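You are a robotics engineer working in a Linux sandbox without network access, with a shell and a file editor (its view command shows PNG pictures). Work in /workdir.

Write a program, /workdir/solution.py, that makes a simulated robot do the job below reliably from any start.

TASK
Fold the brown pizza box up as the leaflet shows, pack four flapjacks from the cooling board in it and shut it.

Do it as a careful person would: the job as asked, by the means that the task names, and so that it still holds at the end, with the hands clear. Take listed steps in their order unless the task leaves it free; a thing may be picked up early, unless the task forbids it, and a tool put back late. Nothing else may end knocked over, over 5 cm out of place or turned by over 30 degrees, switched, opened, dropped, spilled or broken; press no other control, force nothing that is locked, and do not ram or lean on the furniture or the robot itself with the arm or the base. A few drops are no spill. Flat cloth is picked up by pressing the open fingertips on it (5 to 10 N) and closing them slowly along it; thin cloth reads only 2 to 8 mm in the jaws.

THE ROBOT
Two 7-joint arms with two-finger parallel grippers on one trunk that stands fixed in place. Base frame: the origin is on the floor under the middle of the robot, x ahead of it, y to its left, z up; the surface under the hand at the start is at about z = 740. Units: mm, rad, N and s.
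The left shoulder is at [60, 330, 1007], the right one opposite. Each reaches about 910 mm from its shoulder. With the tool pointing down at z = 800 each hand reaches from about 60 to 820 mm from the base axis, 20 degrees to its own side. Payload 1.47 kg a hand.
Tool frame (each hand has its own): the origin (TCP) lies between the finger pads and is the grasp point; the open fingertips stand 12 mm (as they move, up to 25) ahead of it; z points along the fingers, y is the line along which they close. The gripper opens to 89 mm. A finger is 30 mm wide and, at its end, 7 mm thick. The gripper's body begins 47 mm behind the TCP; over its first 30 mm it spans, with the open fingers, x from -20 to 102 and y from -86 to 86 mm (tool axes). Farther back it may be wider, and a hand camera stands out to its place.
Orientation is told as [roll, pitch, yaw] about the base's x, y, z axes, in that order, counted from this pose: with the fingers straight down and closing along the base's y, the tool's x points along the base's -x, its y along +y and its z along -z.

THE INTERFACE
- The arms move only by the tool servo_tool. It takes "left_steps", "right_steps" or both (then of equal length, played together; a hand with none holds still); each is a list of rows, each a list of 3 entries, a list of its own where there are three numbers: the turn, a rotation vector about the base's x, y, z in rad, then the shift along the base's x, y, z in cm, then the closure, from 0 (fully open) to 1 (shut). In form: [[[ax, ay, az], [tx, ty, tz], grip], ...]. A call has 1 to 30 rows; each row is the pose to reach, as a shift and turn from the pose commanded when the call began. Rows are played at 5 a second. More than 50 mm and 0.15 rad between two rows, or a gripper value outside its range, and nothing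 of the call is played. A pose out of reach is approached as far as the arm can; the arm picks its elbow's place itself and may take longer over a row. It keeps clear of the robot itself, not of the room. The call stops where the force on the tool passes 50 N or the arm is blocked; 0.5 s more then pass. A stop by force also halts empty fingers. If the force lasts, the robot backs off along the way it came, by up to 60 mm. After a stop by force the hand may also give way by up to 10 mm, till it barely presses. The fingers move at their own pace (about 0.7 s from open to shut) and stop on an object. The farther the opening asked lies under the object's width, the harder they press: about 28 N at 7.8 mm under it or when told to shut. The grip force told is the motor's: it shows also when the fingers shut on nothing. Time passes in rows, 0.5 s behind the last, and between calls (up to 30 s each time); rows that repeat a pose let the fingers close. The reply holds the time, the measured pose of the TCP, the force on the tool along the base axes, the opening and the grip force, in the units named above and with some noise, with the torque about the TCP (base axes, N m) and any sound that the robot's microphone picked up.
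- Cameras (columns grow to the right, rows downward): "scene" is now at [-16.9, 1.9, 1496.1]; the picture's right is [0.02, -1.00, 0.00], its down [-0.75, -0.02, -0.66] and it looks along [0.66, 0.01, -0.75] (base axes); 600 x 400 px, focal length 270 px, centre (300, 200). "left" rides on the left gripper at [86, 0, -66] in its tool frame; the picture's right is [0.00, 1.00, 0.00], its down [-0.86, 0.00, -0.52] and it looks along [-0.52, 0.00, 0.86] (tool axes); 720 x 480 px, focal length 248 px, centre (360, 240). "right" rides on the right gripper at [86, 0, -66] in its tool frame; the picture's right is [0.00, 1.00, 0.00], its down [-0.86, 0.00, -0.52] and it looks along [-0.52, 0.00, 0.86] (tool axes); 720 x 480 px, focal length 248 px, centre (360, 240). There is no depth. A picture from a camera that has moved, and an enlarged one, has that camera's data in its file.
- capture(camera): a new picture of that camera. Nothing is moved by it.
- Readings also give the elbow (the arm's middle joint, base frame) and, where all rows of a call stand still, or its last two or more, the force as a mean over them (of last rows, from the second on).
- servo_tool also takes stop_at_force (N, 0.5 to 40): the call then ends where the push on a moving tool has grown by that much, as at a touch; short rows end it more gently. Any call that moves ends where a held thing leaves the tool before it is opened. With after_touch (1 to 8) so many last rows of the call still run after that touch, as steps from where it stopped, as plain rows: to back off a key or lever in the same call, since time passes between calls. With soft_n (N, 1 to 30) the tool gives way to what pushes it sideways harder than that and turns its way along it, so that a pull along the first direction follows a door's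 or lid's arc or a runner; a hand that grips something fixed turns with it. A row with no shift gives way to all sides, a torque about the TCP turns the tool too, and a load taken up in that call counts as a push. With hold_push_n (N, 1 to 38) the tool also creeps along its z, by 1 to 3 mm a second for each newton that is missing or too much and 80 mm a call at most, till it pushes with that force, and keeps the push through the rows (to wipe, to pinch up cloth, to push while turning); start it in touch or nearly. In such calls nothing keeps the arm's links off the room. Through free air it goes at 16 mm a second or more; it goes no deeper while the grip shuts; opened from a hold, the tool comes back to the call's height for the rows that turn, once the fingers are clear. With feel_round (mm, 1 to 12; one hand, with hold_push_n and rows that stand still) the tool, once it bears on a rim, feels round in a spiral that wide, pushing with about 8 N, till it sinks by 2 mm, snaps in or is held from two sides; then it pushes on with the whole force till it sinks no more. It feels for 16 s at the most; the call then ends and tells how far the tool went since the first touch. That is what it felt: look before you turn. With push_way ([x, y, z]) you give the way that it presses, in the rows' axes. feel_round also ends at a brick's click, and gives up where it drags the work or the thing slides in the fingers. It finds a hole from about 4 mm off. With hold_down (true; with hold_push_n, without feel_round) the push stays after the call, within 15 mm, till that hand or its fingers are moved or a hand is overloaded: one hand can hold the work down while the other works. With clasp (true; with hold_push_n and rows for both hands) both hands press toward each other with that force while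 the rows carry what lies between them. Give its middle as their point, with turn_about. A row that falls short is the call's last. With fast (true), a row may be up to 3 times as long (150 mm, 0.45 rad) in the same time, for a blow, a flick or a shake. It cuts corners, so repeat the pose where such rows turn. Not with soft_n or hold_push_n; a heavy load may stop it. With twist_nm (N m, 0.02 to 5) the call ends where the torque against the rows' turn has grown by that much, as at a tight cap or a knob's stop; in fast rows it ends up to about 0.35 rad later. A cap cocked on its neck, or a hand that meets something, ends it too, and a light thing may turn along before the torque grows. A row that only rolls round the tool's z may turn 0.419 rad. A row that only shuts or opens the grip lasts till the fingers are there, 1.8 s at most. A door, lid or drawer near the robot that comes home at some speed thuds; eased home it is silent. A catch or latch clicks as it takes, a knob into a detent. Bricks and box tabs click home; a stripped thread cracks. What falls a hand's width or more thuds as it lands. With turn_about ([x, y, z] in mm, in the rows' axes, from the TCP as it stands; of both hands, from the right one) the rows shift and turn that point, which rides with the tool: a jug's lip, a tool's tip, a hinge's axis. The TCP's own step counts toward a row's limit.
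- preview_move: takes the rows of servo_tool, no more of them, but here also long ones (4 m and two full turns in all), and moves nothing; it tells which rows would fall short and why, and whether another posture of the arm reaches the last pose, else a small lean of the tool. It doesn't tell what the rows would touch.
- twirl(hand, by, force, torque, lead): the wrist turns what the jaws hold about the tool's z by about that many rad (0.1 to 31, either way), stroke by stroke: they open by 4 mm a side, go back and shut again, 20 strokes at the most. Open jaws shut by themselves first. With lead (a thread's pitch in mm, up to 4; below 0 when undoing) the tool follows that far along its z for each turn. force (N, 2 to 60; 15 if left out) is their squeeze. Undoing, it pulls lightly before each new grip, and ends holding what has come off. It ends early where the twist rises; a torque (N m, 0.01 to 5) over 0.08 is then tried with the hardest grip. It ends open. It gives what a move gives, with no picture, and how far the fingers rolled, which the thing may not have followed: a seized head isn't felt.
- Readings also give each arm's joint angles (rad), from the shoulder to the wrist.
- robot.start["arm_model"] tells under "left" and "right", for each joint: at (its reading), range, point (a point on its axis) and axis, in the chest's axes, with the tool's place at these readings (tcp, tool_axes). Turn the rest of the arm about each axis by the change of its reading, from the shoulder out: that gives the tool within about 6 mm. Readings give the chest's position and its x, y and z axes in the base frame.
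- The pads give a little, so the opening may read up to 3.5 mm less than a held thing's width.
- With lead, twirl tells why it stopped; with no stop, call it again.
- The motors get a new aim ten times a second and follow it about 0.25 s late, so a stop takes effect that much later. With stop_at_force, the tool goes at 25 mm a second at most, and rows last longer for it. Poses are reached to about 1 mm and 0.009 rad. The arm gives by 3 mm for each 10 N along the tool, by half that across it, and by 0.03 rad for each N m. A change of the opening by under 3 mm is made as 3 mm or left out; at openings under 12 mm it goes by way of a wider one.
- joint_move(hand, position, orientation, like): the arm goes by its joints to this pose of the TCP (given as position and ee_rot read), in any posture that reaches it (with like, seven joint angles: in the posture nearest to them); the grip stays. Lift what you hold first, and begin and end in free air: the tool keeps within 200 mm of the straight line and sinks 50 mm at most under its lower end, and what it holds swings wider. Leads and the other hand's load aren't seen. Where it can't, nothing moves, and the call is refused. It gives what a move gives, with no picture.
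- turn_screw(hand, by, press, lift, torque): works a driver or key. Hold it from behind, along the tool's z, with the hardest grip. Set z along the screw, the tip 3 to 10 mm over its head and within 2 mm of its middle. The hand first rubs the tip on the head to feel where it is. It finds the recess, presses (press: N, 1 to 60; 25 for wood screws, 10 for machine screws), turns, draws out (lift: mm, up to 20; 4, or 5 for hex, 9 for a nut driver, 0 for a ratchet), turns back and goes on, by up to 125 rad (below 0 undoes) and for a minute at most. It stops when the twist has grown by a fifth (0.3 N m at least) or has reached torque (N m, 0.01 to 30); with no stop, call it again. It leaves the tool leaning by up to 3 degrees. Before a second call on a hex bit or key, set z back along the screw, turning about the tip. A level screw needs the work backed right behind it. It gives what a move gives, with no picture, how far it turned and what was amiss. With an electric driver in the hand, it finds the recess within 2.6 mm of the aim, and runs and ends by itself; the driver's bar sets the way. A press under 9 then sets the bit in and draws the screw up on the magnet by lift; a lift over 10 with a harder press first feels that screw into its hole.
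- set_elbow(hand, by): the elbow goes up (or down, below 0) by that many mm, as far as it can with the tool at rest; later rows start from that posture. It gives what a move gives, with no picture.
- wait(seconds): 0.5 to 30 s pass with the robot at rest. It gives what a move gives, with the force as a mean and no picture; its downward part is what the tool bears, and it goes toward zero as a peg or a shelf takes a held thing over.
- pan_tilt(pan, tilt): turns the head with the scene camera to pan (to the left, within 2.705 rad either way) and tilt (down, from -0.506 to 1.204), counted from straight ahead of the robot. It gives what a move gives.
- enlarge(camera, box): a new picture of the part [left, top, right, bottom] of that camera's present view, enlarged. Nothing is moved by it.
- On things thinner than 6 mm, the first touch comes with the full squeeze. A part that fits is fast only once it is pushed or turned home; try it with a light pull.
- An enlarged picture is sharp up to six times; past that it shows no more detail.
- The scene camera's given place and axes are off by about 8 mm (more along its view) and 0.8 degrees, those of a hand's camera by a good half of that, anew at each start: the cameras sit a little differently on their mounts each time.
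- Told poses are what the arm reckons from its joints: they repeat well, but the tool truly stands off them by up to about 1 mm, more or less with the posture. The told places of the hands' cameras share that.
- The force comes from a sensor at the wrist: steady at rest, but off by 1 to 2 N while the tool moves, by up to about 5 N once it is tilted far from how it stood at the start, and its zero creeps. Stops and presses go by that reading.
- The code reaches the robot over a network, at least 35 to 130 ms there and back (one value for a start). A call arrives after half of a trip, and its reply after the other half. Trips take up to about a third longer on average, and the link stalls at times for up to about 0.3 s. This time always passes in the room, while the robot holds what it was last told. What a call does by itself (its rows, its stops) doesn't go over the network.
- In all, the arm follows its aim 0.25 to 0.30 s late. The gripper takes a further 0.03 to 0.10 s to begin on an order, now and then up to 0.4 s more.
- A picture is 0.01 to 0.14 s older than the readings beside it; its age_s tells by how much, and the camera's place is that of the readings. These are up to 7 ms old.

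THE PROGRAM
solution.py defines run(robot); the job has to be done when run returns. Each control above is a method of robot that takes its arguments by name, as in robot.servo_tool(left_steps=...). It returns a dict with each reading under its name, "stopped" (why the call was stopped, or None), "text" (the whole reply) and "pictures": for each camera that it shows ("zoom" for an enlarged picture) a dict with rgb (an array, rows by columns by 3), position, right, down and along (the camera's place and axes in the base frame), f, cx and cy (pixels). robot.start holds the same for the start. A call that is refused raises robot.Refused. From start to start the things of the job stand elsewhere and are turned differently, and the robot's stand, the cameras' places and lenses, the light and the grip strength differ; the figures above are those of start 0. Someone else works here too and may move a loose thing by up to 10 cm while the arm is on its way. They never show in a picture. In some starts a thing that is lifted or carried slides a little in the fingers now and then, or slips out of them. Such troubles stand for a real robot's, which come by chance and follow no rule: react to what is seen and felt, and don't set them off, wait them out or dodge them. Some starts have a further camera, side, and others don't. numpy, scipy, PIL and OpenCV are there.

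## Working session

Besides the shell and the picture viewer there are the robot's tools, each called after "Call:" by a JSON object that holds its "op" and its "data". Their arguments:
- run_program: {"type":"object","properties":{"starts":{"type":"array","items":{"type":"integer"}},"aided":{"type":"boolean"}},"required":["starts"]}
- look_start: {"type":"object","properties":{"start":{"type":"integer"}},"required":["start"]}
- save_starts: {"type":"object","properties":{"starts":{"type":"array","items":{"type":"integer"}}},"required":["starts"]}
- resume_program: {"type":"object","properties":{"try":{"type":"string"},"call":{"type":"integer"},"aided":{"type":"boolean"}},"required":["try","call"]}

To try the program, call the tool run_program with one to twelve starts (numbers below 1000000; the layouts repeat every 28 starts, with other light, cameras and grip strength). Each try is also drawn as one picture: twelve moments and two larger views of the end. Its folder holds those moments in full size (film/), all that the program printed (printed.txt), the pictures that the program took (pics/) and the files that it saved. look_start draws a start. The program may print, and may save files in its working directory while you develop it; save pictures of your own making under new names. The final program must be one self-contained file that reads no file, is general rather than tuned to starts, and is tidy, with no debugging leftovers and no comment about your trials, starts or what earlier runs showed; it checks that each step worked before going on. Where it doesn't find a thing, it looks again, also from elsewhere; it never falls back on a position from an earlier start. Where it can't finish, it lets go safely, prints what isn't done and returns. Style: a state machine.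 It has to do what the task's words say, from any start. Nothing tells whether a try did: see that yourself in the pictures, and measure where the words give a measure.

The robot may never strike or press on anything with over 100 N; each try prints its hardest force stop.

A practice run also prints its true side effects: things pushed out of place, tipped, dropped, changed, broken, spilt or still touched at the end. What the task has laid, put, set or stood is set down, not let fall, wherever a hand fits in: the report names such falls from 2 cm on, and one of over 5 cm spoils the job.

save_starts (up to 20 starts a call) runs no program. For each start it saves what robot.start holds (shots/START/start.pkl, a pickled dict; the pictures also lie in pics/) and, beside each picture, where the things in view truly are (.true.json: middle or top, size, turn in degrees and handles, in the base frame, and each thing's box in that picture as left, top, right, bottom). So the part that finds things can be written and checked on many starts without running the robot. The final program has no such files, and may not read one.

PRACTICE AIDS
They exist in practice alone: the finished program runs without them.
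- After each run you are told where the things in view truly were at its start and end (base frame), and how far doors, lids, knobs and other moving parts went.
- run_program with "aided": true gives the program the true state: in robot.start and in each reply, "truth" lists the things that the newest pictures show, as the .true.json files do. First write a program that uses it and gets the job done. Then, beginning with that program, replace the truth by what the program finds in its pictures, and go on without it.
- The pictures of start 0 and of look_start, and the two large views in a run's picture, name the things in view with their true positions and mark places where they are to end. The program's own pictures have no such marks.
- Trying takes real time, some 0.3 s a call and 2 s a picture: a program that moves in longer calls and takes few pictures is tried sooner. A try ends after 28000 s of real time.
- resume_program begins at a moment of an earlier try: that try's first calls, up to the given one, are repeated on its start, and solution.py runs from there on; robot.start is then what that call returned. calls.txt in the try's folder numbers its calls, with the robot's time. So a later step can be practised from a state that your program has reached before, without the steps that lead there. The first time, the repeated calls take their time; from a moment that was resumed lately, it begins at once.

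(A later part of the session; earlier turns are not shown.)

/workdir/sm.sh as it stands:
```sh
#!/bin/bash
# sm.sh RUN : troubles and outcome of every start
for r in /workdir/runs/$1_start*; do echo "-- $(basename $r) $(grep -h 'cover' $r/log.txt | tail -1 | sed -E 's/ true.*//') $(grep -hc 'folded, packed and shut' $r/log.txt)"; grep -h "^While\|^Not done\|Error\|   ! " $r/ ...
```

Call:
{"op": "run_program", "data": {"starts": [18,1,7,14,3,27,43,48,38,44,32,54], "aided": true}}

```text
start 18: the program ran to its end; ended at 714 s after 397 calls; force stops 0; side effects: none; picture: runs/072_start18/film.png
truly, at the start (base frame, mm): brown pizza box middle [620.0, 19.0, 741.0], turned 176.0 degrees; flapjack middle [803.0, 283.0, 759.0], turned -121.0 degrees; brown pizza box inside top [620.0, 17.0, 743.0], turned 176.0 degrees; flapjack middle [724.0, 301.0, 759.0], turned -114.0 degrees; flapjack middle [590.0, 377.0, 759.0], turned -117.0 degrees; flapjack middle [669.0, 360.0, 759.0], turned -124.0 degrees; brown pizza box right back ear middle [508.0, -74.0, 741.0], turned to 0.0 degrees (shut 90.0, open 0.0); brown pizza box right side middle [514.0, 26.0, 741.0], turned to -0.0 degrees (shut 90.0, open 0.0); brown pizza box right lid wing middle [511.0, -174.0, 741.0], turned to 0.0 degrees (shut 90.0, open 0.0); brown pizza box right front ear middle [521.0, 128.0, 741.0], turned to -0.0 degrees (shut 90.0, open 0.0); brown pizza box back wall middle [613.0, -82.0, 741.0], turned to -0.0 degrees (shut 90.0, open 0.0); brown pizza box inner wall middle [630.0, 173.0, 741.0], turned to 0.0 degrees (shut 90.0, open 0.0); cooling board middle [696.0, 330.0, 745.0], turned -120.0 degrees; brown pizza box lid middle [607.0, -177.0, 741.0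], turned to 0.0 degrees (shut 90.0, open 0.0); brown pizza box wall top middle [628.0, 147.0, 741.0], turned to -0.0 degrees (shut 90.0, open 0.0); brown pizza box front wall middle [627.0, 119.0, 741.0], turned to -0.0 degrees (shut 90.0, open 0.0)
truly, at the end (base frame, mm): brown pizza box middle [564.0, -65.0, 741.0], turned -179.0 degrees; brown pizza box inside top [564.0, -67.0, 743.0], turned -179.0 degrees
truly, parts that move: brown pizza box right back ear turns from 90 (shut) to 0 (open) degrees: 0 at the start, -22.5 to 158.7 on the way, 90 at the end; brown pizza box right side turns from 90 (shut) to 0 (open) degrees: -0 at the start, -0 to 144.2 on the way, 89.4 at the end; brown pizza box right lid wing turns from 90 (shut) to 0 (open) degrees: 0 at the start, 0 to 167.3 on the way, 99.8 at the end; brown pizza box right front ear turns from 90 (shut) to 0 (open) degrees: -0 at the start, -22.5 to 144.1 on the way, 89.6 at the end; brown pizza box back wall turns from 90 (shut) to 0 (open) degrees: -0 at the start, -1.1 to 90.6 on the way, 87.5 at the end; brown pizza box inner wall turns from 90 (shut) to 0 (open) degrees: 0 at the start, 0 to 113.9 on the way, 94.9 at the end; brown pizza box lid turns from 90 (shut) to 0 (open) degrees: 0 at the start, -3.7 to 93 on the way, 93 at the end; brown pizza box wall top turns from 90 (shut) to 0 (open) degrees: -0 at the start, -0.1 to 88 on the way, 84.2 at the end

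start 1: the program ran to its end; ended at 938 s after 530 calls; force stops 0; side effects: flapjack was let fall 2 cm into its place; picture: runs/072_start1/film.png
truly, at the start (base frame, mm): brown pizza box middle [607.0, -231.0, 741.0], turned 143.0 degrees; flapjack middle [776.0, 216.0, 759.0], turned 172.0 degrees; brown pizza box inside top [606.0, -232.0, 743.0], turned 143.0 degrees; flapjack middle [756.0, -15.0, 759.0], turned 167.0 degrees; flapjack middle [747.0, 65.0, 759.0], turned 175.0 degrees; flapjack middle [785.0, 136.0, 759.0], turned 165.0 degrees; brown pizza box right back ear middle [463.0, -248.0, 741.0], turned to 0.0 degrees (shut 90.0, open 0.0); brown pizza box right side middle [523.0, -167.0, 741.0], turned to 0.0 degrees (shut 90.0, open 0.0); brown pizza box right lid wing middle [412.0, -333.0, 741.0], turned to 0.0 degrees (shut 90.0, open 0.0); brown pizza box back wall middle [547.0, -311.0, 741.0], turned to -0.0 degrees (shut 90.0, open 0.0); brown pizza box right front ear middle [585.0, -85.0, 741.0], turned to -0.0 degrees (shut 90.0, open 0.0); brown pizza box lid middle [490.0, -388.0, 741.0], turned to -0.0 degrees (shut 90.0, open 0.0); brown pizza box front wall middle [668.0, -150.0, 741.0], turned to -0.0 degrees (shut 90.0, open 0.0); brown pizza box wall top middle [684.0, -128.0, 741.0], turned to -0.0 degrees (shut 90.0, open 0.0); brown pizza box lid flap middle [435.0, -460.0, 741.0], turned to 0.0 degrees (shut 90.0, open 0.0); brown pizza box left back ear middle [632.0, -374.0, 741.0], turned to 0.0 degrees (shut 90.0, open 0.0)
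truly, at the end (base frame, mm): brown pizza box middle [558.0, -52.0, 741.0], turned 178.0 degrees; brown pizza box inside top [558.0, -54.0, 743.0], turned 178.0 degrees
truly, parts that move: brown pizza box right back ear turns from 90 (shut) to 0 (open) degrees: 0 at the start, -45 to 159.9 on the way, 89.4 at the end; brown pizza box right side turns from 90 (shut) to 0 (open) degrees: 0 at the start, 0 to 150.8 on the way, 89.7 at the end; brown pizza box right lid wing turns from 90 (shut) to 0 (open) degrees: 0 at the start, 0 to 165.4 on the way, 98.7 at the end; brown pizza box back wall turns from 90 (shut) to 0 (open) degrees: -0 at the start, -1 to 90.5 on the way, 87.4 at the end; brown pizza box right front ear turns from 90 (shut) to 0 (open) degrees: -0 at the start, -45.1 to 144.8 on the way, 89.6 at the end; brown pizza box lid turns from 90 (shut) to 0 (open) degrees: -0 at the start, -3.7 to 93.3 on the way, 93.3 at the end; brown pizza box front wall turns from 90 (shut) to 0 (open) degrees: -0 at the start, -0 to 91.4 on the way, 89.4 at the end; brown pizza box wall top turns from 90 (shut) to 0 (open) degrees: -0 at the start, -0.1 to 90.5 on the way, 82.6 at the end

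start 7: the program ran to its end; ended at 816 s after 451 calls; force stops 0; side effects: none; picture: runs/072_start7/film.png
truly, at the start (base frame, mm): brown pizza box middle [474.0, -252.0, 741.0], turned -137.0 degrees; flapjack middle [606.0, 12.0, 759.0], turned 151.0 degrees; brown pizza box inside top [476.0, -254.0, 743.0], turned -137.0 degrees; flapjack middle [677.0, 148.0, 759.0], turned 149.0 degrees; flapjack middle [691.0, 228.0, 759.0], turned 155.0 degrees; flapjack middle [620.0, 91.0, 759.0], turned 159.0 degrees; brown pizza box right front ear middle [327.0, -249.0, 741.0], turned to -0.0 degrees (shut 90.0, open 0.0); brown pizza box front wall middle [406.0, -178.0, 741.0], turned to -0.0 degrees (shut 90.0, open 0.0); brown pizza box right side middle [397.0, -324.0, 741.0], turned to 0.0 degrees (shut 90.0, open 0.0); brown pizza box wall top middle [388.0, -158.0, 741.0], turned to -0.0 degrees (shut 90.0, open 0.0); brown pizza box inner wall middle [369.0, -138.0, 741.0], turned to 0.0 degrees (shut 90.0, open 0.0); cooling board middle [649.0, 120.0, 745.0], turned 153.0 degrees; brown pizza box right back ear middle [465.0, -398.0, 741.0], turned to 0.0 degrees (shut 90.0, open 0.0); brown pizza box left front ear middle [483.0, -106.0, 741.0], turned to -0.0 degrees (shut 90.0, open 0.0); brown pizza box back wall middle [543.0, -326.0, 741.0], turned to -0.0 degrees (shut 90.0, open 0.0); brown pizza box left side middle [552.0, -181.0, 741.0], turned to -0.0 degrees (shut 90.0, open 0.0)
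truly, at the end (base frame, mm): brown pizza box middle [502.0, -121.0, 741.0], turned -180.0 degrees; brown pizza box inside top [502.0, -123.0, 743.0], turned -180.0 degrees; brown pizza box right back ear middle [447.0, -194.0, 766.0], turned to 91.2 degrees (shut 90.0, open 0.0); brown pizza box back wall middle [502.0, -199.0, 766.0], turned to 87.6 degrees (shut 90.0, open 0.0); brown pizza box right lid wing middle [427.0, -125.0, 770.0], turned to 96.4 degrees (shut 90.0, open 0.0); brown pizza box lid middle [502.0, -128.0, 788.0], turned to 93.3 degrees (shut 90.0, open 0.0)
truly, parts that move: brown pizza box right front ear turns from 90 (shut) to 0 (open) degrees: -0 at the start, -27.9 to 144.5 on the way, 89.6 at the end; brown pizza box front wall turns from 90 (shut) to 0 (open) degrees: -0 at the start, -0 to 91.8 on the way, 89.4 at the end; brown pizza box right side turns from 90 (shut) to 0 (open) degrees: 0 at the start, 0 to 146.5 on the way, 89.4 at the end; brown pizza box wall top turns from 90 (shut) to 0 (open) degrees: -0 at the start, -0.1 to 92.1 on the way, 83.2 at the end; brown pizza box inner wall turns from 90 (shut) to 0 (open) degrees: 0 at the start, 0 to 109.3 on the way, 95.9 at the end; brown pizza box right back ear turns from 90 (shut) to 0 (open) degrees: 0 at the start, -27.9 to 158.9 on the way, 91.2 at the end; brown pizza box left front ear turns from 90 (shut) to 0 (open) degrees: -0 at the start, -27.9 to 148.1 on the way, 89.6 at the end; brown pizza box back wall turns from 90 (shut) to 0 (open) degrees: -0 at the start, -0.1 to 90.6 on the way, 87.6 at the end

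start 14: the program ran to its end; ended at 736 s after 412 calls; force stops 0; side effects: none; picture: runs/072_start14/film.png
truly, at the start (base frame, mm): brown pizza box middle [593.0, -144.0, 741.0], turned -169.0 degrees; flapjack middle [492.0, 199.0, 759.0], turned -35.0 degrees; brown pizza box inside top [593.0, -146.0, 743.0], turned -169.0 degrees; flapjack middle [553.0, 253.0, 759.0], turned -25.0 degrees; flapjack middle [572.0, 331.0, 759.0], turned -33.0 degrees; flapjack middle [473.0, 121.0, 759.0], turned -29.0 degrees; brown pizza box right front ear middle [470.0, -64.0, 741.0], turned to -0.0 degrees (shut 90.0, open 0.0); cooling board middle [522.0, 226.0, 745.0], turned -31.0 degrees; brown pizza box right side middle [489.0, -165.0, 741.0], turned to -0.0 degrees (shut 90.0, open 0.0); brown pizza box front wall middle [573.0, -45.0, 741.0], turned to -0.0 degrees (shut 90.0, open 0.0); brown pizza box wall top middle [568.0, -18.0, 741.0], turned to -0.0 degrees (shut 90.0, open 0.0); brown pizza box right back ear middle [509.0, -263.0, 741.0], turned to 0.0 degrees (shut 90.0, open 0.0); brown pizza box inner wall middle [563.0, 8.0, 741.0], turned to 0.0 degrees (shut 90.0, open 0.0); brown pizza box back wall middle [613.0, -243.0, 741.0], turned to -0.0 degrees (shut 90.0, open 0.0); brown pizza box left front ear middle [677.0, -23.0, 741.0], turned to -0.0 degrees (shut 90.0, open 0.0); brown pizza box left side middle [697.0, -124.0, 741.0], turned to -0.0 degrees (shut 90.0, open 0.0)
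truly, at the end (base frame, mm): brown pizza box middle [506.0, -53.0, 741.0], turned -180.0 degrees; flapjack middle [542.0, -84.0, 752.0], turned 1.0 degrees; brown pizza box inside top [506.0, -54.0, 743.0], turned -180.0 degrees; flapjack middle [475.0, -85.0, 752.0], turned 90.0 degrees; flapjack middle [536.0, -25.0, 752.0], turned 90.0 degrees; flapjack middle [475.0, -24.0, 752.0], turned 90.0 degrees; cooling board middle [522.0, 226.0, 745.0], turned -31.0 degrees
truly, parts that move: brown pizza box right front ear turns from 90 (shut) to 0 (open) degrees: -0 at the start, -27.9 to 144.3 on the way, 89.6 at the end; brown pizza box right side turns from 90 (shut) to 0 (open) degrees: -0 at the start, -0 to 146.1 on the way, 89.5 at the end; brown pizza box front wall turns from 90 (shut) to 0 (open) degrees: -0 at the start, -0 to 92 on the way, 89.5 at the end; brown pizza box wall top turns from 90 (shut) to 0 (open) degrees: -0 at the start, -0.1 to 87.1 on the way, 81.3 at the end; brown pizza box right back ear turns from 90 (shut) to 0 (open) degrees: 0 at the start, -27.9 to 159.8 on the way, 89.6 at the end; brown pizza box inner wall turns from 90 (shut) to 0 (open) degrees: 0 at the start, 0 to 117.6 on the way, 97.8 at the end; brown pizza box back wall turns from 90 (shut) to 0 (open) degrees: -0 at the start, -0.5 to 90.5 on the way, 87.6 at the end; brown pizza box left front ear turns from 90 (shut) to 0 (open) degrees: -0 at the start, -27.9 to 145.3 on the way, 89.6 at the end

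start 3: the program ran to its end; ended at 696 s after 386 calls; force stops 0; side effects: none; picture: runs/072_start3/film.png
truly, at the start (base frame, mm): brown pizza box middle [539.0, -63.0, 741.0], turned 169.0 degrees; flapjack middle [728.0, 210.0, 759.0], turned -92.0 degrees; brown pizza box inside top [539.0, -65.0, 743.0], turned 169.0 degrees; flapjack middle [882.0, 217.0, 759.0], turned -89.0 degrees; flapjack middle [652.0, 183.0, 759.0], turned -85.0 degrees; flapjack middle [806.0, 189.0, 759.0], turned -82.0 degrees; brown pizza box right back ear middle [417.0, -142.0, 741.0], turned to 0.0 degrees (shut 90.0, open 0.0); brown pizza box right side middle [435.0, -43.0, 741.0], turned to -0.0 degrees (shut 90.0, open 0.0); brown pizza box back wall middle [520.0, -162.0, 741.0], turned to -0.0 degrees (shut 90.0, open 0.0); brown pizza box right lid wing middle [408.0, -241.0, 741.0], turned to 0.0 degrees (shut 90.0, open 0.0); brown pizza box lid middle [503.0, -256.0, 741.0], turned to -0.0 degrees (shut 90.0, open 0.0); brown pizza box right front ear middle [455.0, 57.0, 741.0], turned to -0.0 degrees (shut 90.0, open 0.0); brown pizza box left back ear middle [624.0, -181.0, 741.0], turned to 0.0 degrees (shut 90.0, open 0.0); brown pizza box front wall middle [558.0, 36.0, 741.0], turned to -0.0 degrees (shut 90.0, open 0.0); brown pizza box left side middle [643.0, -83.0, 741.0], turned to -0.0 degrees (shut 90.0, open 0.0); brown pizza box wall top middle [563.0, 63.0, 741.0], turned to -0.0 degrees (shut 90.0, open 0.0)
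truly, at the end (base frame, mm): brown pizza box middle [516.0, -67.0, 741.0], turned 179.0 degrees; brown pizza box inside top [516.0, -69.0, 743.0], turned 179.0 degrees; brown pizza box right back ear middle [459.0, -140.0, 766.0], turned to 89.4 degrees (shut 90.0, open 0.0)
truly, parts that move: brown pizza box right back ear turns from 90 (shut) to 0 (open) degrees: 0 at the start, -36.7 to 158.3 on the way, 89.4 at the end; brown pizza box right side turns from 90 (shut) to 0 (open) degrees: -0 at the start, -0 to 148.7 on the way, 89.5 at the end; brown pizza box back wall turns from 90 (shut) to 0 (open) degrees: -0 at the start, -1.1 to 90.5 on the way, 88 at the end; brown pizza box right lid wing turns from 90 (shut) to 0 (open) degrees: 0 at the start, 0 to 167.6 on the way, 99.3 at the end; brown pizza box lid turns from 90 (shut) to 0 (open) degrees: -0 at the start, -3.8 to 94 on the way, 94 at the end; brown pizza box right front ear turns from 90 (shut) to 0 (open) degrees: -0 at the start, -36.7 to 146.1 on the way, 89.6 at the end; brown pizza box left back ear turns from 90 (shut) to 0 (open) degrees: 0 at the start, -27.9 to 161.9 on the way, 89.5 at the end; brown pizza box front wall turns from 90 (shut) to 0 (open) degrees: -0 at the start, -0 to 91.8 on the way, 89.4 at the end

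start 27: the program ran to its end; ended at 730 s after 409 calls; force stops 0; side effects: none; picture: runs/072_start27/film.png
truly, at the start (base frame, mm): brown pizza box middle [561.0, -110.0, 741.0], turned 154.0 degrees; flapjack middle [452.0, 194.0, 759.0], turned -16.0 degrees; brown pizza box inside top [560.0, -112.0, 743.0], turned 154.0 degrees; flapjack middle [501.0, 421.0, 759.0], turned -20.0 degrees; flapjack middle [500.0, 340.0, 759.0], turned -12.0 degrees; flapjack middle [453.0, 275.0, 759.0], turned -22.0 degrees; brown pizza box right side middle [465.0, -64.0, 741.0], turned to -0.0 degrees (shut 90.0, open 0.0); brown pizza box right back ear middle [422.0, -155.0, 741.0], turned to 0.0 degrees (shut 90.0, open 0.0); brown pizza box back wall middle [517.0, -201.0, 741.0], turned to -0.0 degrees (shut 90.0, open 0.0); brown pizza box right front ear middle [510.0, 28.0, 741.0], turned to -0.0 degrees (shut 90.0, open 0.0); cooling board middle [477.0, 307.0, 745.0], turned -18.0 degrees; brown pizza box front wall middle [604.0, -20.0, 741.0], turned to -0.0 degrees (shut 90.0, open 0.0); brown pizza box right lid wing middle [388.0, -248.0, 741.0], turned to 0.0 degrees (shut 90.0, open 0.0); brown pizza box wall top middle [616.0, 5.0, 741.0], turned to -0.0 degrees (shut 90.0, open 0.0); brown pizza box lid middle [475.0, -287.0, 741.0], turned to 0.0 degrees (shut 90.0, open 0.0); brown pizza box left side middle [656.0, -156.0, 741.0], turned to -0.0 degrees (shut 90.0, open 0.0)
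truly, at the end (base frame, mm): brown pizza box middle [504.0, -51.0, 741.0], turned 180.0 degrees; brown pizza box inside top [504.0, -52.0, 743.0], turned 180.0 degrees; cooling board middle [477.0, 307.0, 745.0], turned -18.0 degrees
truly, parts that move: brown pizza box right side turns from 90 (shut) to 0 (open) degrees: -0 at the start, -0 to 145.2 on the way, 89.4 at the end; brown pizza box right back ear turns from 90 (shut) to 0 (open) degrees: 0 at the start, -25.2 to 159.5 on the way, 89.6 at the end; brown pizza box back wall turns from 90 (shut) to 0 (open) degrees: -0 at the start, -0.9 to 90.5 on the way, 87.5 at the end; brown pizza box right front ear turns from 90 (shut) to 0 (open) degrees: -0 at the start, -25.2 to 146.3 on the way, 89.6 at the end; brown pizza box front wall turns from 90 (shut) to 0 (open) degrees: -0 at the start, -0 to 92.2 on the way, 89.4 at the end; brown pizza box right lid wing turns from 90 (shut) to 0 (open) degrees: 0 at the start, 0 to 162 on the way, 96.7 at the end; brown pizza box wall top turns from 90 (shut) to 0 (open) degrees: -0 at the start, -0.1 to 88.1 on the way, 83.3 at the end; brown pizza box lid turns from 90 (shut) to 0 (open) degrees: 0 at the start, -3.7 to 92.8 on the way, 92.8 at the end

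start 43: the program ran to its end; ended at 720 s after 411 calls; force stops 0; side effects: none; picture: runs/072_start43/film.png
truly, at the start (base frame, mm): brown pizza box middle [583.0, -182.0, 741.0], turned 177.0 degrees; flapjack middle [599.0, 164.0, 759.0], turned 126.0 degrees; brown pizza box inside top [583.0, -184.0, 743.0], turned 177.0 degrees; flapjack middle [733.0, 242.0, 759.0], turned 123.0 degrees; flapjack middle [545.0, 105.0, 759.0], turned 119.0 degrees; flapjack middle [678.0, 182.0, 759.0], turned 116.0 degrees; brown pizza box right side middle [477.0, -177.0, 741.0], turned to -0.0 degrees (shut 90.0, open 0.0); brown pizza box right front ear middle [483.0, -75.0, 741.0], turned to -0.0 degrees (shut 90.0, open 0.0); brown pizza box right back ear middle [473.0, -277.0, 741.0], turned to 0.0 degrees (shut 90.0, open 0.0); brown pizza box front wall middle [588.0, -82.0, 741.0], turned to -0.0 degrees (shut 90.0, open 0.0); brown pizza box back wall middle [578.0, -283.0, 741.0], turned to -0.0 degrees (shut 90.0, open 0.0); brown pizza box wall top middle [589.0, -54.0, 741.0], turned to -0.0 degrees (shut 90.0, open 0.0); brown pizza box inner wall middle [591.0, -28.0, 741.0], turned to 0.0 degrees (shut 90.0, open 0.0); brown pizza box right lid wing middle [478.0, -377.0, 741.0], turned to 0.0 degrees (shut 90.0, open 0.0); brown pizza box lid middle [573.0, -379.0, 741.0], turned to 0.0 degrees (shut 90.0, open 0.0); brown pizza box left side middle [689.0, -188.0, 741.0], turned to -0.0 degrees (shut 90.0, open 0.0)
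truly, at the end (base frame, mm): brown pizza box middle [503.0, -58.0, 741.0], turned 179.0 degrees; flapjack middle [533.0, -90.0, 752.0], turned 90.0 degrees; brown pizza box inside top [503.0, -60.0, 743.0], turned 179.0 degrees; flapjack middle [472.0, -92.0, 752.0], turned 89.0 degrees; flapjack middle [533.0, -32.0, 752.0], turned 89.0 degrees; flapjack middle [472.0, -31.0, 752.0], turned 89.0 degrees; brown pizza box right back ear middle [447.0, -130.0, 766.0], turned to 90.5 degrees (shut 90.0, open 0.0)
truly, parts that move: brown pizza box right side turns from 90 (shut) to 0 (open) degrees: -0 at the start, -0 to 146.7 on the way, 89.4 at the end; brown pizza box right front ear turns from 90 (shut) to 0 (open) degrees: -0 at the start, -27.9 to 146.2 on the way, 89.6 at the end; brown pizza box right back ear turns from 90 (shut) to 0 (open) degrees: 0 at the start, -27.9 to 159.1 on the way, 90.5 at the end; brown pizza box front wall turns from 90 (shut) to 0 (open) degrees: -0 at the start, -0 to 92.1 on the way, 89.4 at the end; brown pizza box back wall turns from 90 (shut) to 0 (open) degrees: -0 at the start, -1 to 90.6 on the way, 87.5 at the end; brown pizza box wall top turns from 90 (shut) to 0 (open) degrees: -0 at the start, -0.1 to 90.3 on the way, 84.5 at the end; brown pizza box inner wall turns from 90 (shut) to 0 (open) degrees: 0 at the start, 0 to 109.2 on the way, 94.6 at the end; brown pizza box right lid wing turns from 90 (shut) to 0 (open) degrees: 0 at the start, 0 to 162.6 on the way, 95.3 at the end

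start 48: the program ran to its end; ended at 865 s after 482 calls; force stops 0; side effects: none; picture: runs/072_start48/film.png
truly, at the start (base frame, mm): brown pizza box middle [647.0, -210.0, 741.0], turned 131.0 degrees; flapjack middle [686.0, 288.0, 759.0], turned 148.0 degrees; brown pizza box inside top [646.0, -211.0, 743.0], turned 131.0 degrees; flapjack middle [574.0, 85.0, 759.0], turned 144.0 degrees; flapjack middle [662.0, 211.0, 759.0], turned 141.0 degrees; flapjack middle [598.0, 162.0, 759.0], turned 151.0 degrees; brown pizza box right back ear middle [502.0, -197.0, 741.0], turned to 0.0 degrees (shut 90.0, open 0.0); brown pizza box right side middle [577.0, -130.0, 741.0], turned to 0.0 degrees (shut 90.0, open 0.0); brown pizza box right lid wing middle [435.0, -270.0, 741.0], turned to 0.0 degrees (shut 90.0, open 0.0); brown pizza box back wall middle [572.0, -276.0, 741.0], turned to -0.0 degrees (shut 90.0, open 0.0); brown pizza box lid middle [500.0, -339.0, 741.0], turned to 0.0 degrees (shut 90.0, open 0.0); brown pizza box right front ear middle [654.0, -63.0, 741.0], turned to -0.0 degrees (shut 90.0, open 0.0); brown pizza box lid flap middle [432.0, -400.0, 741.0], turned to 0.0 degrees (shut 90.0, open 0.0); cooling board middle [630.0, 187.0, 745.0], turned 145.0 degrees; brown pizza box front wall middle [723.0, -143.0, 741.0], turned to -0.0 degrees (shut 90.0, open 0.0); brown pizza box left back ear middle [642.0, -355.0, 741.0], turned to 0.0 degrees (shut 90.0, open 0.0)
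truly, at the end (base frame, mm): brown pizza box middle [511.0, -53.0, 741.0], turned -179.0 degrees; brown pizza box inside top [511.0, -55.0, 743.0], turned -179.0 degrees
truly, parts that move: brown pizza box right back ear turns from 90 (shut) to 0 (open) degrees: 0 at the start, -39.2 to 162.3 on the way, 89.4 at the end; brown pizza box right side turns from 90 (shut) to 0 (open) degrees: 0 at the start, -0.1 to 149.3 on the way, 89.5 at the end; brown pizza box right lid wing turns from 90 (shut) to 0 (open) degrees: 0 at the start, 0 to 167.3 on the way, 99.9 at the end; brown pizza box back wall turns from 90 (shut) to 0 (open) degrees: -0 at the start, -1.3 to 90.5 on the way, 87.6 at the end; brown pizza box lid turns from 90 (shut) to 0 (open) degrees: 0 at the start, -3.4 to 93.9 on the way, 93.9 at the end; brown pizza box right front ear turns from 90 (shut) to 0 (open) degrees: -0 at the start, -39.2 to 144.7 on the way, 89.6 at the end; brown pizza box lid flap turns from 90 (shut) to 0 (open) degrees: 0 at the start, 0 to 122.9 on the way, 85.9 at the end; brown pizza box front wall turns from 90 (shut) to 0 (open) degrees: -0 at the start, -0 to 91.7 on the way, 89.4 at the end

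start 38: the program ran to its end; ended at 750 s after 406 calls; force stops 0; side effects: none; picture: runs/072_start38/film.png
truly, at the start (base frame, mm): brown pizza box middle [537.0, -81.0, 741.0], turned 156.0 degrees; flapjack middle [480.0, 200.0, 759.0], turned -41.0 degrees; brown pizza box inside top [537.0, -82.0, 743.0], turned 156.0 degrees; flapjack middle [586.0, 311.0, 759.0], turned -38.0 degrees; flapjack middle [622.0, 383.0, 759.0], turned -45.0 degrees; flapjack middle [516.0, 272.0, 759.0], turned -48.0 degrees; brown pizza box right side middle [441.0, -38.0, 741.0], turned to -0.0 degrees (shut 90.0, open 0.0); brown pizza box right back ear middle [400.0, -129.0, 741.0], turned to 0.0 degrees (shut 90.0, open 0.0); brown pizza box right front ear middle [483.0, 56.0, 741.0], turned to -0.0 degrees (shut 90.0, open 0.0); cooling board middle [551.0, 291.0, 745.0], turned -44.0 degrees; brown pizza box back wall middle [496.0, -173.0, 741.0], turned to -0.0 degrees (shut 90.0, open 0.0); brown pizza box right lid wing middle [369.0, -224.0, 741.0], turned to 0.0 degrees (shut 90.0, open 0.0); brown pizza box front wall middle [578.0, 11.0, 741.0], turned to -0.0 degrees (shut 90.0, open 0.0); brown pizza box wall top middle [589.0, 36.0, 741.0], turned to -0.0 degrees (shut 90.0, open 0.0); brown pizza box lid middle [457.0, -260.0, 741.0], turned to 0.0 degrees (shut 90.0, open 0.0); brown pizza box inner wall middle [600.0, 61.0, 741.0], turned to 0.0 degrees (shut 90.0, open 0.0)
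truly, at the end (base frame, mm): brown pizza box middle [532.0, -62.0, 741.0], turned -180.0 degrees; flapjack middle [562.0, -95.0, 752.0], turned 90.0 degrees; brown pizza box inside top [532.0, -64.0, 743.0], turned -180.0 degrees; flapjack middle [501.0, -95.0, 752.0], turned 90.0 degrees; flapjack middle [561.0, -36.0, 752.0], turned 91.0 degrees; flapjack middle [501.0, -34.0, 752.0], turned 91.0 degrees; cooling board middle [551.0, 291.0, 745.0], turned -44.0 degrees
truly, parts that move: brown pizza box right side turns from 90 (shut) to 0 (open) degrees: -0 at the start, -0 to 143.8 on the way, 89.3 at the end; brown pizza box right back ear turns from 90 (shut) to 0 (open) degrees: 0 at the start, -21.6 to 160.7 on the way, 89.6 at the end; brown pizza box right front ear turns from 90 (shut) to 0 (open) degrees: -0 at the start, -21.6 to 147.9 on the way, 89.6 at the end; brown pizza box back wall turns from 90 (shut) to 0 (open) degrees: -0 at the start, -0.9 to 90.5 on the way, 87.4 at the end; brown pizza box right lid wing turns from 90 (shut) to 0 (open) degrees: 0 at the start, 0 to 163.1 on the way, 96.3 at the end; brown pizza box front wall turns from 90 (shut) to 0 (open) degrees: -0 at the start, -0 to 92.4 on the way, 89.4 at the end; brown pizza box wall top turns from 90 (shut) to 0 (open) degrees: -0 at the start, -0.1 to 86.5 on the way, 82.6 at the end; brown pizza box lid turns from 90 (shut) to 0 (open) degrees: 0 at the start, -3.7 to 91.9 on the way, 91.9 at the end

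start 44: the program ran to its end; ended at 724 s after 412 calls; force stops 0; side effects: none; picture: runs/072_start44/film.png
truly, at the start (base frame, mm): brown pizza box middle [630.0, -126.0, 741.0], turned 159.0 degrees; flapjack middle [720.0, 334.0, 759.0], turned -173.0 degrees; brown pizza box inside top [629.0, -128.0, 743.0], turned 159.0 degrees; flapjack middle [731.0, 180.0, 759.0], turned -170.0 degrees; flapjack middle [749.0, 259.0, 759.0], turned -180.0 degrees; flapjack middle [761.0, 105.0, 759.0], turned -177.0 degrees; brown pizza box right back ear middle [496.0, -182.0, 741.0], turned to 0.0 degrees (shut 90.0, open 0.0); brown pizza box right lid wing middle [469.0, -278.0, 741.0], turned to 0.0 degrees (shut 90.0, open 0.0); brown pizza box right side middle [531.0, -88.0, 741.0], turned to 0.0 degrees (shut 90.0, open 0.0); brown pizza box back wall middle [594.0, -220.0, 741.0], turned to -0.0 degrees (shut 90.0, open 0.0); brown pizza box lid middle [559.0, -310.0, 741.0], turned to -0.0 degrees (shut 90.0, open 0.0); brown pizza box right front ear middle [568.0, 7.0, 741.0], turned to -0.0 degrees (shut 90.0, open 0.0); brown pizza box lid flap middle [527.0, -394.0, 741.0], turned to 0.0 degrees (shut 90.0, open 0.0); brown pizza box front wall middle [666.0, -32.0, 741.0], turned to -0.0 degrees (shut 90.0, open 0.0); brown pizza box left back ear middle [692.0, -258.0, 741.0], turned to 0.0 degrees (shut 90.0, open 0.0); brown pizza box left lid wing middle [647.0, -347.0, 741.0], turned to 0.0 degrees (shut 90.0, open 0.0)
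truly, at the end (base frame, mm): brown pizza box middle [554.0, -46.0, 741.0], turned 179.0 degrees; brown pizza box inside top [554.0, -48.0, 743.0], turned 179.0 degrees
truly, parts that move: brown pizza box right back ear turns from 90 (shut) to 0 (open) degrees: 0 at the start, -27.9 to 161.1 on the way, 89.6 at the end; brown pizza box right lid wing turns from 90 (shut) to 0 (open) degrees: 0 at the start, 0 to 167.2 on the way, 99.7 at the end; brown pizza box right side turns from 90 (shut) to 0 (open) degrees: 0 at the start, 0 to 146.5 on the way, 89.3 at the end; brown pizza box back wall turns from 90 (shut) to 0 (open) degrees: -0 at the start, -0.9 to 90.5 on the way, 87.4 at the end; brown pizza box lid turns from 90 (shut) to 0 (open) degrees: -0 at the start, -3.7 to 92.7 on the way, 92.7 at the end; brown pizza box right front ear turns from 90 (shut) to 0 (open) degrees: -0 at the start, -27.9 to 146.4 on the way, 89.6 at the end; brown pizza box lid flap turns from 90 (shut) to 0 (open) degrees: 0 at the start, 0 to 118.2 on the way, 87 at the end; brown pizza box front wall turns from 90 (shut) to 0 (open) degrees: -0 at the start, -0 to 92 on the way, 89.4 at the end

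start 32: the program ran to its end; ended at 741 s after 429 calls; force stops 0; side effects: none; picture: runs/072_start32/film.png
truly, at the start (base frame, mm): brown pizza box middle [646.0, -124.0, 741.0], turned 140.0 degrees; flapjack middle [572.0, 156.0, 759.0], turned -98.0 degrees; brown pizza box inside top [645.0, -125.0, 743.0], turned 140.0 degrees; flapjack middle [726.0, 146.0, 759.0], turned -95.0 degrees; flapjack middle [494.0, 137.0, 759.0], turned -91.0 degrees; flapjack middle [648.0, 127.0, 759.0], turned -88.0 degrees; brown pizza box right lid wing middle [446.0, -217.0, 741.0], turned to 0.0 degrees (shut 90.0, open 0.0); brown pizza box right back ear middle [501.0, -134.0, 741.0], turned to 0.0 degrees (shut 90.0, open 0.0); brown pizza box lid middle [521.0, -276.0, 741.0], turned to 0.0 degrees (shut 90.0, open 0.0); brown pizza box back wall middle [582.0, -202.0, 741.0], turned to -0.0 degrees (shut 90.0, open 0.0); brown pizza box right side middle [565.0, -57.0, 741.0], turned to -0.0 degrees (shut 90.0, open 0.0); brown pizza box lid flap middle [464.0, -346.0, 741.0], turned to 0.0 degrees (shut 90.0, open 0.0); cooling board middle [610.0, 141.0, 745.0], turned -94.0 degrees; brown pizza box left lid wing middle [593.0, -339.0, 741.0], turned to 0.0 degrees (shut 90.0, open 0.0); brown pizza box left back ear middle [664.0, -269.0, 741.0], turned to 0.0 degrees (shut 90.0, open 0.0); brown pizza box right front ear middle [630.0, 22.0, 741.0], turned to -0.0 degrees (shut 90.0, open 0.0)
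truly, at the end (base frame, mm): brown pizza box middle [525.0, -52.0, 741.0], turned -180.0 degrees; brown pizza box inside top [525.0, -54.0, 743.0], turned -180.0 degrees
truly, parts that move: brown pizza box right lid wing turns from 90 (shut) to 0 (open) degrees: 0 at the start, 0 to 162.3 on the way, 96.8 at the end; brown pizza box right back ear turns from 90 (shut) to 0 (open) degrees: 0 at the start, -26.7 to 159.5 on the way, 90.9 at the end; brown pizza box lid turns from 90 (shut) to 0 (open) degrees: 0 at the start, -3.7 to 94 on the way, 94 at the end; brown pizza box back wall turns from 90 (shut) to 0 (open) degrees: -0 at the start, -1.1 to 90.6 on the way, 87.6 at the end; brown pizza box right side turns from 90 (shut) to 0 (open) degrees: -0 at the start, -0.1 to 145.7 on the way, 89.6 at the end; brown pizza box lid flap turns from 90 (shut) to 0 (open) degrees: 0 at the start, 0 to 116.1 on the way, 85.7 at the end; brown pizza box left lid wing turns from 90 (shut) to 0 (open) degrees: 0 at the start, 0 to 163.4 on the way, 97.3 at the end; brown pizza box left back ear turns from 90 (shut) to 0 (open) degrees: 0 at the start, -27.7 to 160 on the way, 90.8 at the end

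start 54: the program ran to its end; ended at 715 s after 411 calls; force stops 0; side effects: none; picture: runs/072_start54/film.png
truly, at the start (base frame, mm): brown pizza box middle [531.0, -179.0, 741.0], turned -139.0 degrees; flapjack middle [401.0, 276.0, 759.0], turned 40.0 degrees; brown pizza box inside top [532.0, -180.0, 743.0], turned -139.0 degrees; flapjack middle [571.0, 118.0, 759.0], turned 44.0 degrees; flapjack middle [502.0, 160.0, 759.0], turned 37.0 degrees; flapjack middle [470.0, 234.0, 759.0], turned 47.0 degrees; brown pizza box back wall middle [597.0, -255.0, 741.0], turned to -0.0 degrees (shut 90.0, open 0.0); brown pizza box right side middle [451.0, -248.0, 741.0], turned to -0.0 degrees (shut 90.0, open 0.0); brown pizza box right back ear middle [517.0, -323.0, 741.0], turned to 0.0 degrees (shut 90.0, open 0.0); brown pizza box left side middle [611.0, -109.0, 741.0], turned to -0.0 degrees (shut 90.0, open 0.0); brown pizza box left back ear middle [676.0, -185.0, 741.0], turned to 0.0 degrees (shut 90.0, open 0.0); brown pizza box front wall middle [465.0, -102.0, 741.0], turned to -0.0 degrees (shut 90.0, open 0.0); brown pizza box wall top middle [447.0, -82.0, 741.0], turned to -0.0 degrees (shut 90.0, open 0.0); brown pizza box lid middle [660.0, -327.0, 741.0], turned to 0.0 degrees (shut 90.0, open 0.0); brown pizza box right front ear middle [384.0, -170.0, 741.0], turned to -0.0 degrees (shut 90.0, open 0.0); brown pizza box left front ear middle [544.0, -32.0, 741.0], turned to -0.0 degrees (shut 90.0, open 0.0)
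truly, at the end (base frame, mm): brown pizza box middle [505.0, -59.0, 741.0], turned -180.0 degrees; flapjack middle [534.0, -89.0, 752.0], turned 90.0 degrees; brown pizza box inside top [505.0, -61.0, 743.0], turned -180.0 degrees; flapjack middle [473.0, -90.0, 752.0], turned 90.0 degrees; flapjack middle [534.0, -32.0, 752.0], turned 90.0 degrees; flapjack middle [473.0, -31.0, 752.0], turned 90.0 degrees; cooling board middle [486.0, 197.0, 745.0], turned 41.0 degrees; brown pizza box right back ear middle [450.0, -132.0, 766.0], turned to 90.4 degrees (shut 90.0, open 0.0)
truly, parts that move: brown pizza box back wall turns from 90 (shut) to 0 (open) degrees: -0 at the start, -0.3 to 90.6 on the way, 87.5 at the end; brown pizza box right side turns from 90 (shut) to 0 (open) degrees: -0 at the start, -0 to 144.6 on the way, 89.5 at the end; brown pizza box right back ear turns from 90 (shut) to 0 (open) degrees: 0 at the start, -23.7 to 161.1 on the way, 90.4 at the end; brown pizza box left side turns from 90 (shut) to 0 (open) degrees: -0 at the start, -0 to 146.8 on the way, 89.4 at the end; brown pizza box left back ear turns from 90 (shut) to 0 (open) degrees: 0 at the start, -28.3 to 158.5 on the way, 90.2 at the end; brown pizza box front wall turns from 90 (shut) to 0 (open) degrees: -0 at the start, -0 to 92.3 on the way, 89.5 at the end; brown pizza box wall top turns from 90 (shut) to 0 (open) degrees: -0 at the start, -0.1 to 87.1 on the way, 82.4 at the end; brown pizza box lid turns from 90 (shut) to 0 (open) degrees: 0 at the start, -3.7 to 93.2 on the way, 93.2 at the end
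```

```bash
cd /workdir && ./sm.sh 072 2>&1 | head -120
```

```text
-- 072_start1   cover 4.06 1
While finding the flat box: the views of the blank do not agree.
While folding the sides up: the near side stands at only 46 degrees.
While packing the four flapjacks: the flapjack has slipped out.
-- 072_start14   cover 4.30 1
-- 072_start18   cover 3.99 1
-- 072_start27   cover 4.18 1
-- 072_start3   cover 4.27 1
-- 072_start32   cover 4.34 1
-- 072_start38   cover 4.13 1
-- 072_start43   cover 4.22 1
-- 072_start44   cover 4.23 1
-- 072_start48   cover 4.22 1
While rolling the front wall over: the inner wall does not roll over.
While rolling the front wall over: the box is not where it was.
-- 072_start54   cover 4.15 1
-- 072_start7   cover 4.19 1
   ! 178 fold_front/latch right hand out of reach: row 4 (row 4: joint 5 at its end (1 is at the shoulder); short by 6.0 mm and 0.017 rad)
While raising the back wall and lid: it found no way there; nothing moved.
```

```bash
cd /workdir && wc -l src/*.py && cat b.sh && cat sm.sh && cat lg.sh
```

```text
  165 src/a_geom.py
  363 src/b_vision.py
  224 src/c_arms.py
  177 src/d_plans.py
  687 src/e_job.py
 1616 total
#!/bin/bash
python3 - "$@" <<'P'
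import sys,glob
s='\n\n\n'.join(open(f).read().strip('\n') for f in sorted(glob.glob('/workdir/src/[a-z]_*.py')))+'\n'
if len(sys.argv)>1: s+=open('/workdir/dev/harness.py').read()+''.join(open(f).read() for f in sys.argv[1:])
compile(s,'solution.py','exec'); open('/workdir/solution.py','w').write(s)
P
#!/bin/bash
# sm.sh RUN : troubles and outcome of every start
for r in /workdir/runs/$1_start*; do echo "-- $(basename $r) $(grep -h 'cover' $r/log.txt | tail -1 | sed -E 's/ true.*//') $(grep -hc 'folded, packed and shut' $r/log.txt)"; grep -h "^While\|^Not done\|Error\|   ! " $r/log.txt | grep -v "click\|held thing left" | sed 's/staged\///; s/, approached as far as the arm can//' | cut -c1-${W:-170}; done
#!/bin/bash
# lg.sh RUN [n] [pattern to drop]
grep -v "^ *File\|^ *\^\|^ *~\|Traceback\|^ *return\|^ *if \|^ *state\|^ *job\|^$\|^SystemExit" /workdir/runs/$1/log.txt | grep -v "${3:-zzzz}" | sed 's/ tilt 0//; s/staged\///; s/; the commanded pose is now the measured one//' | cut -c1-${W:-150} | tail -${2:-30}
```

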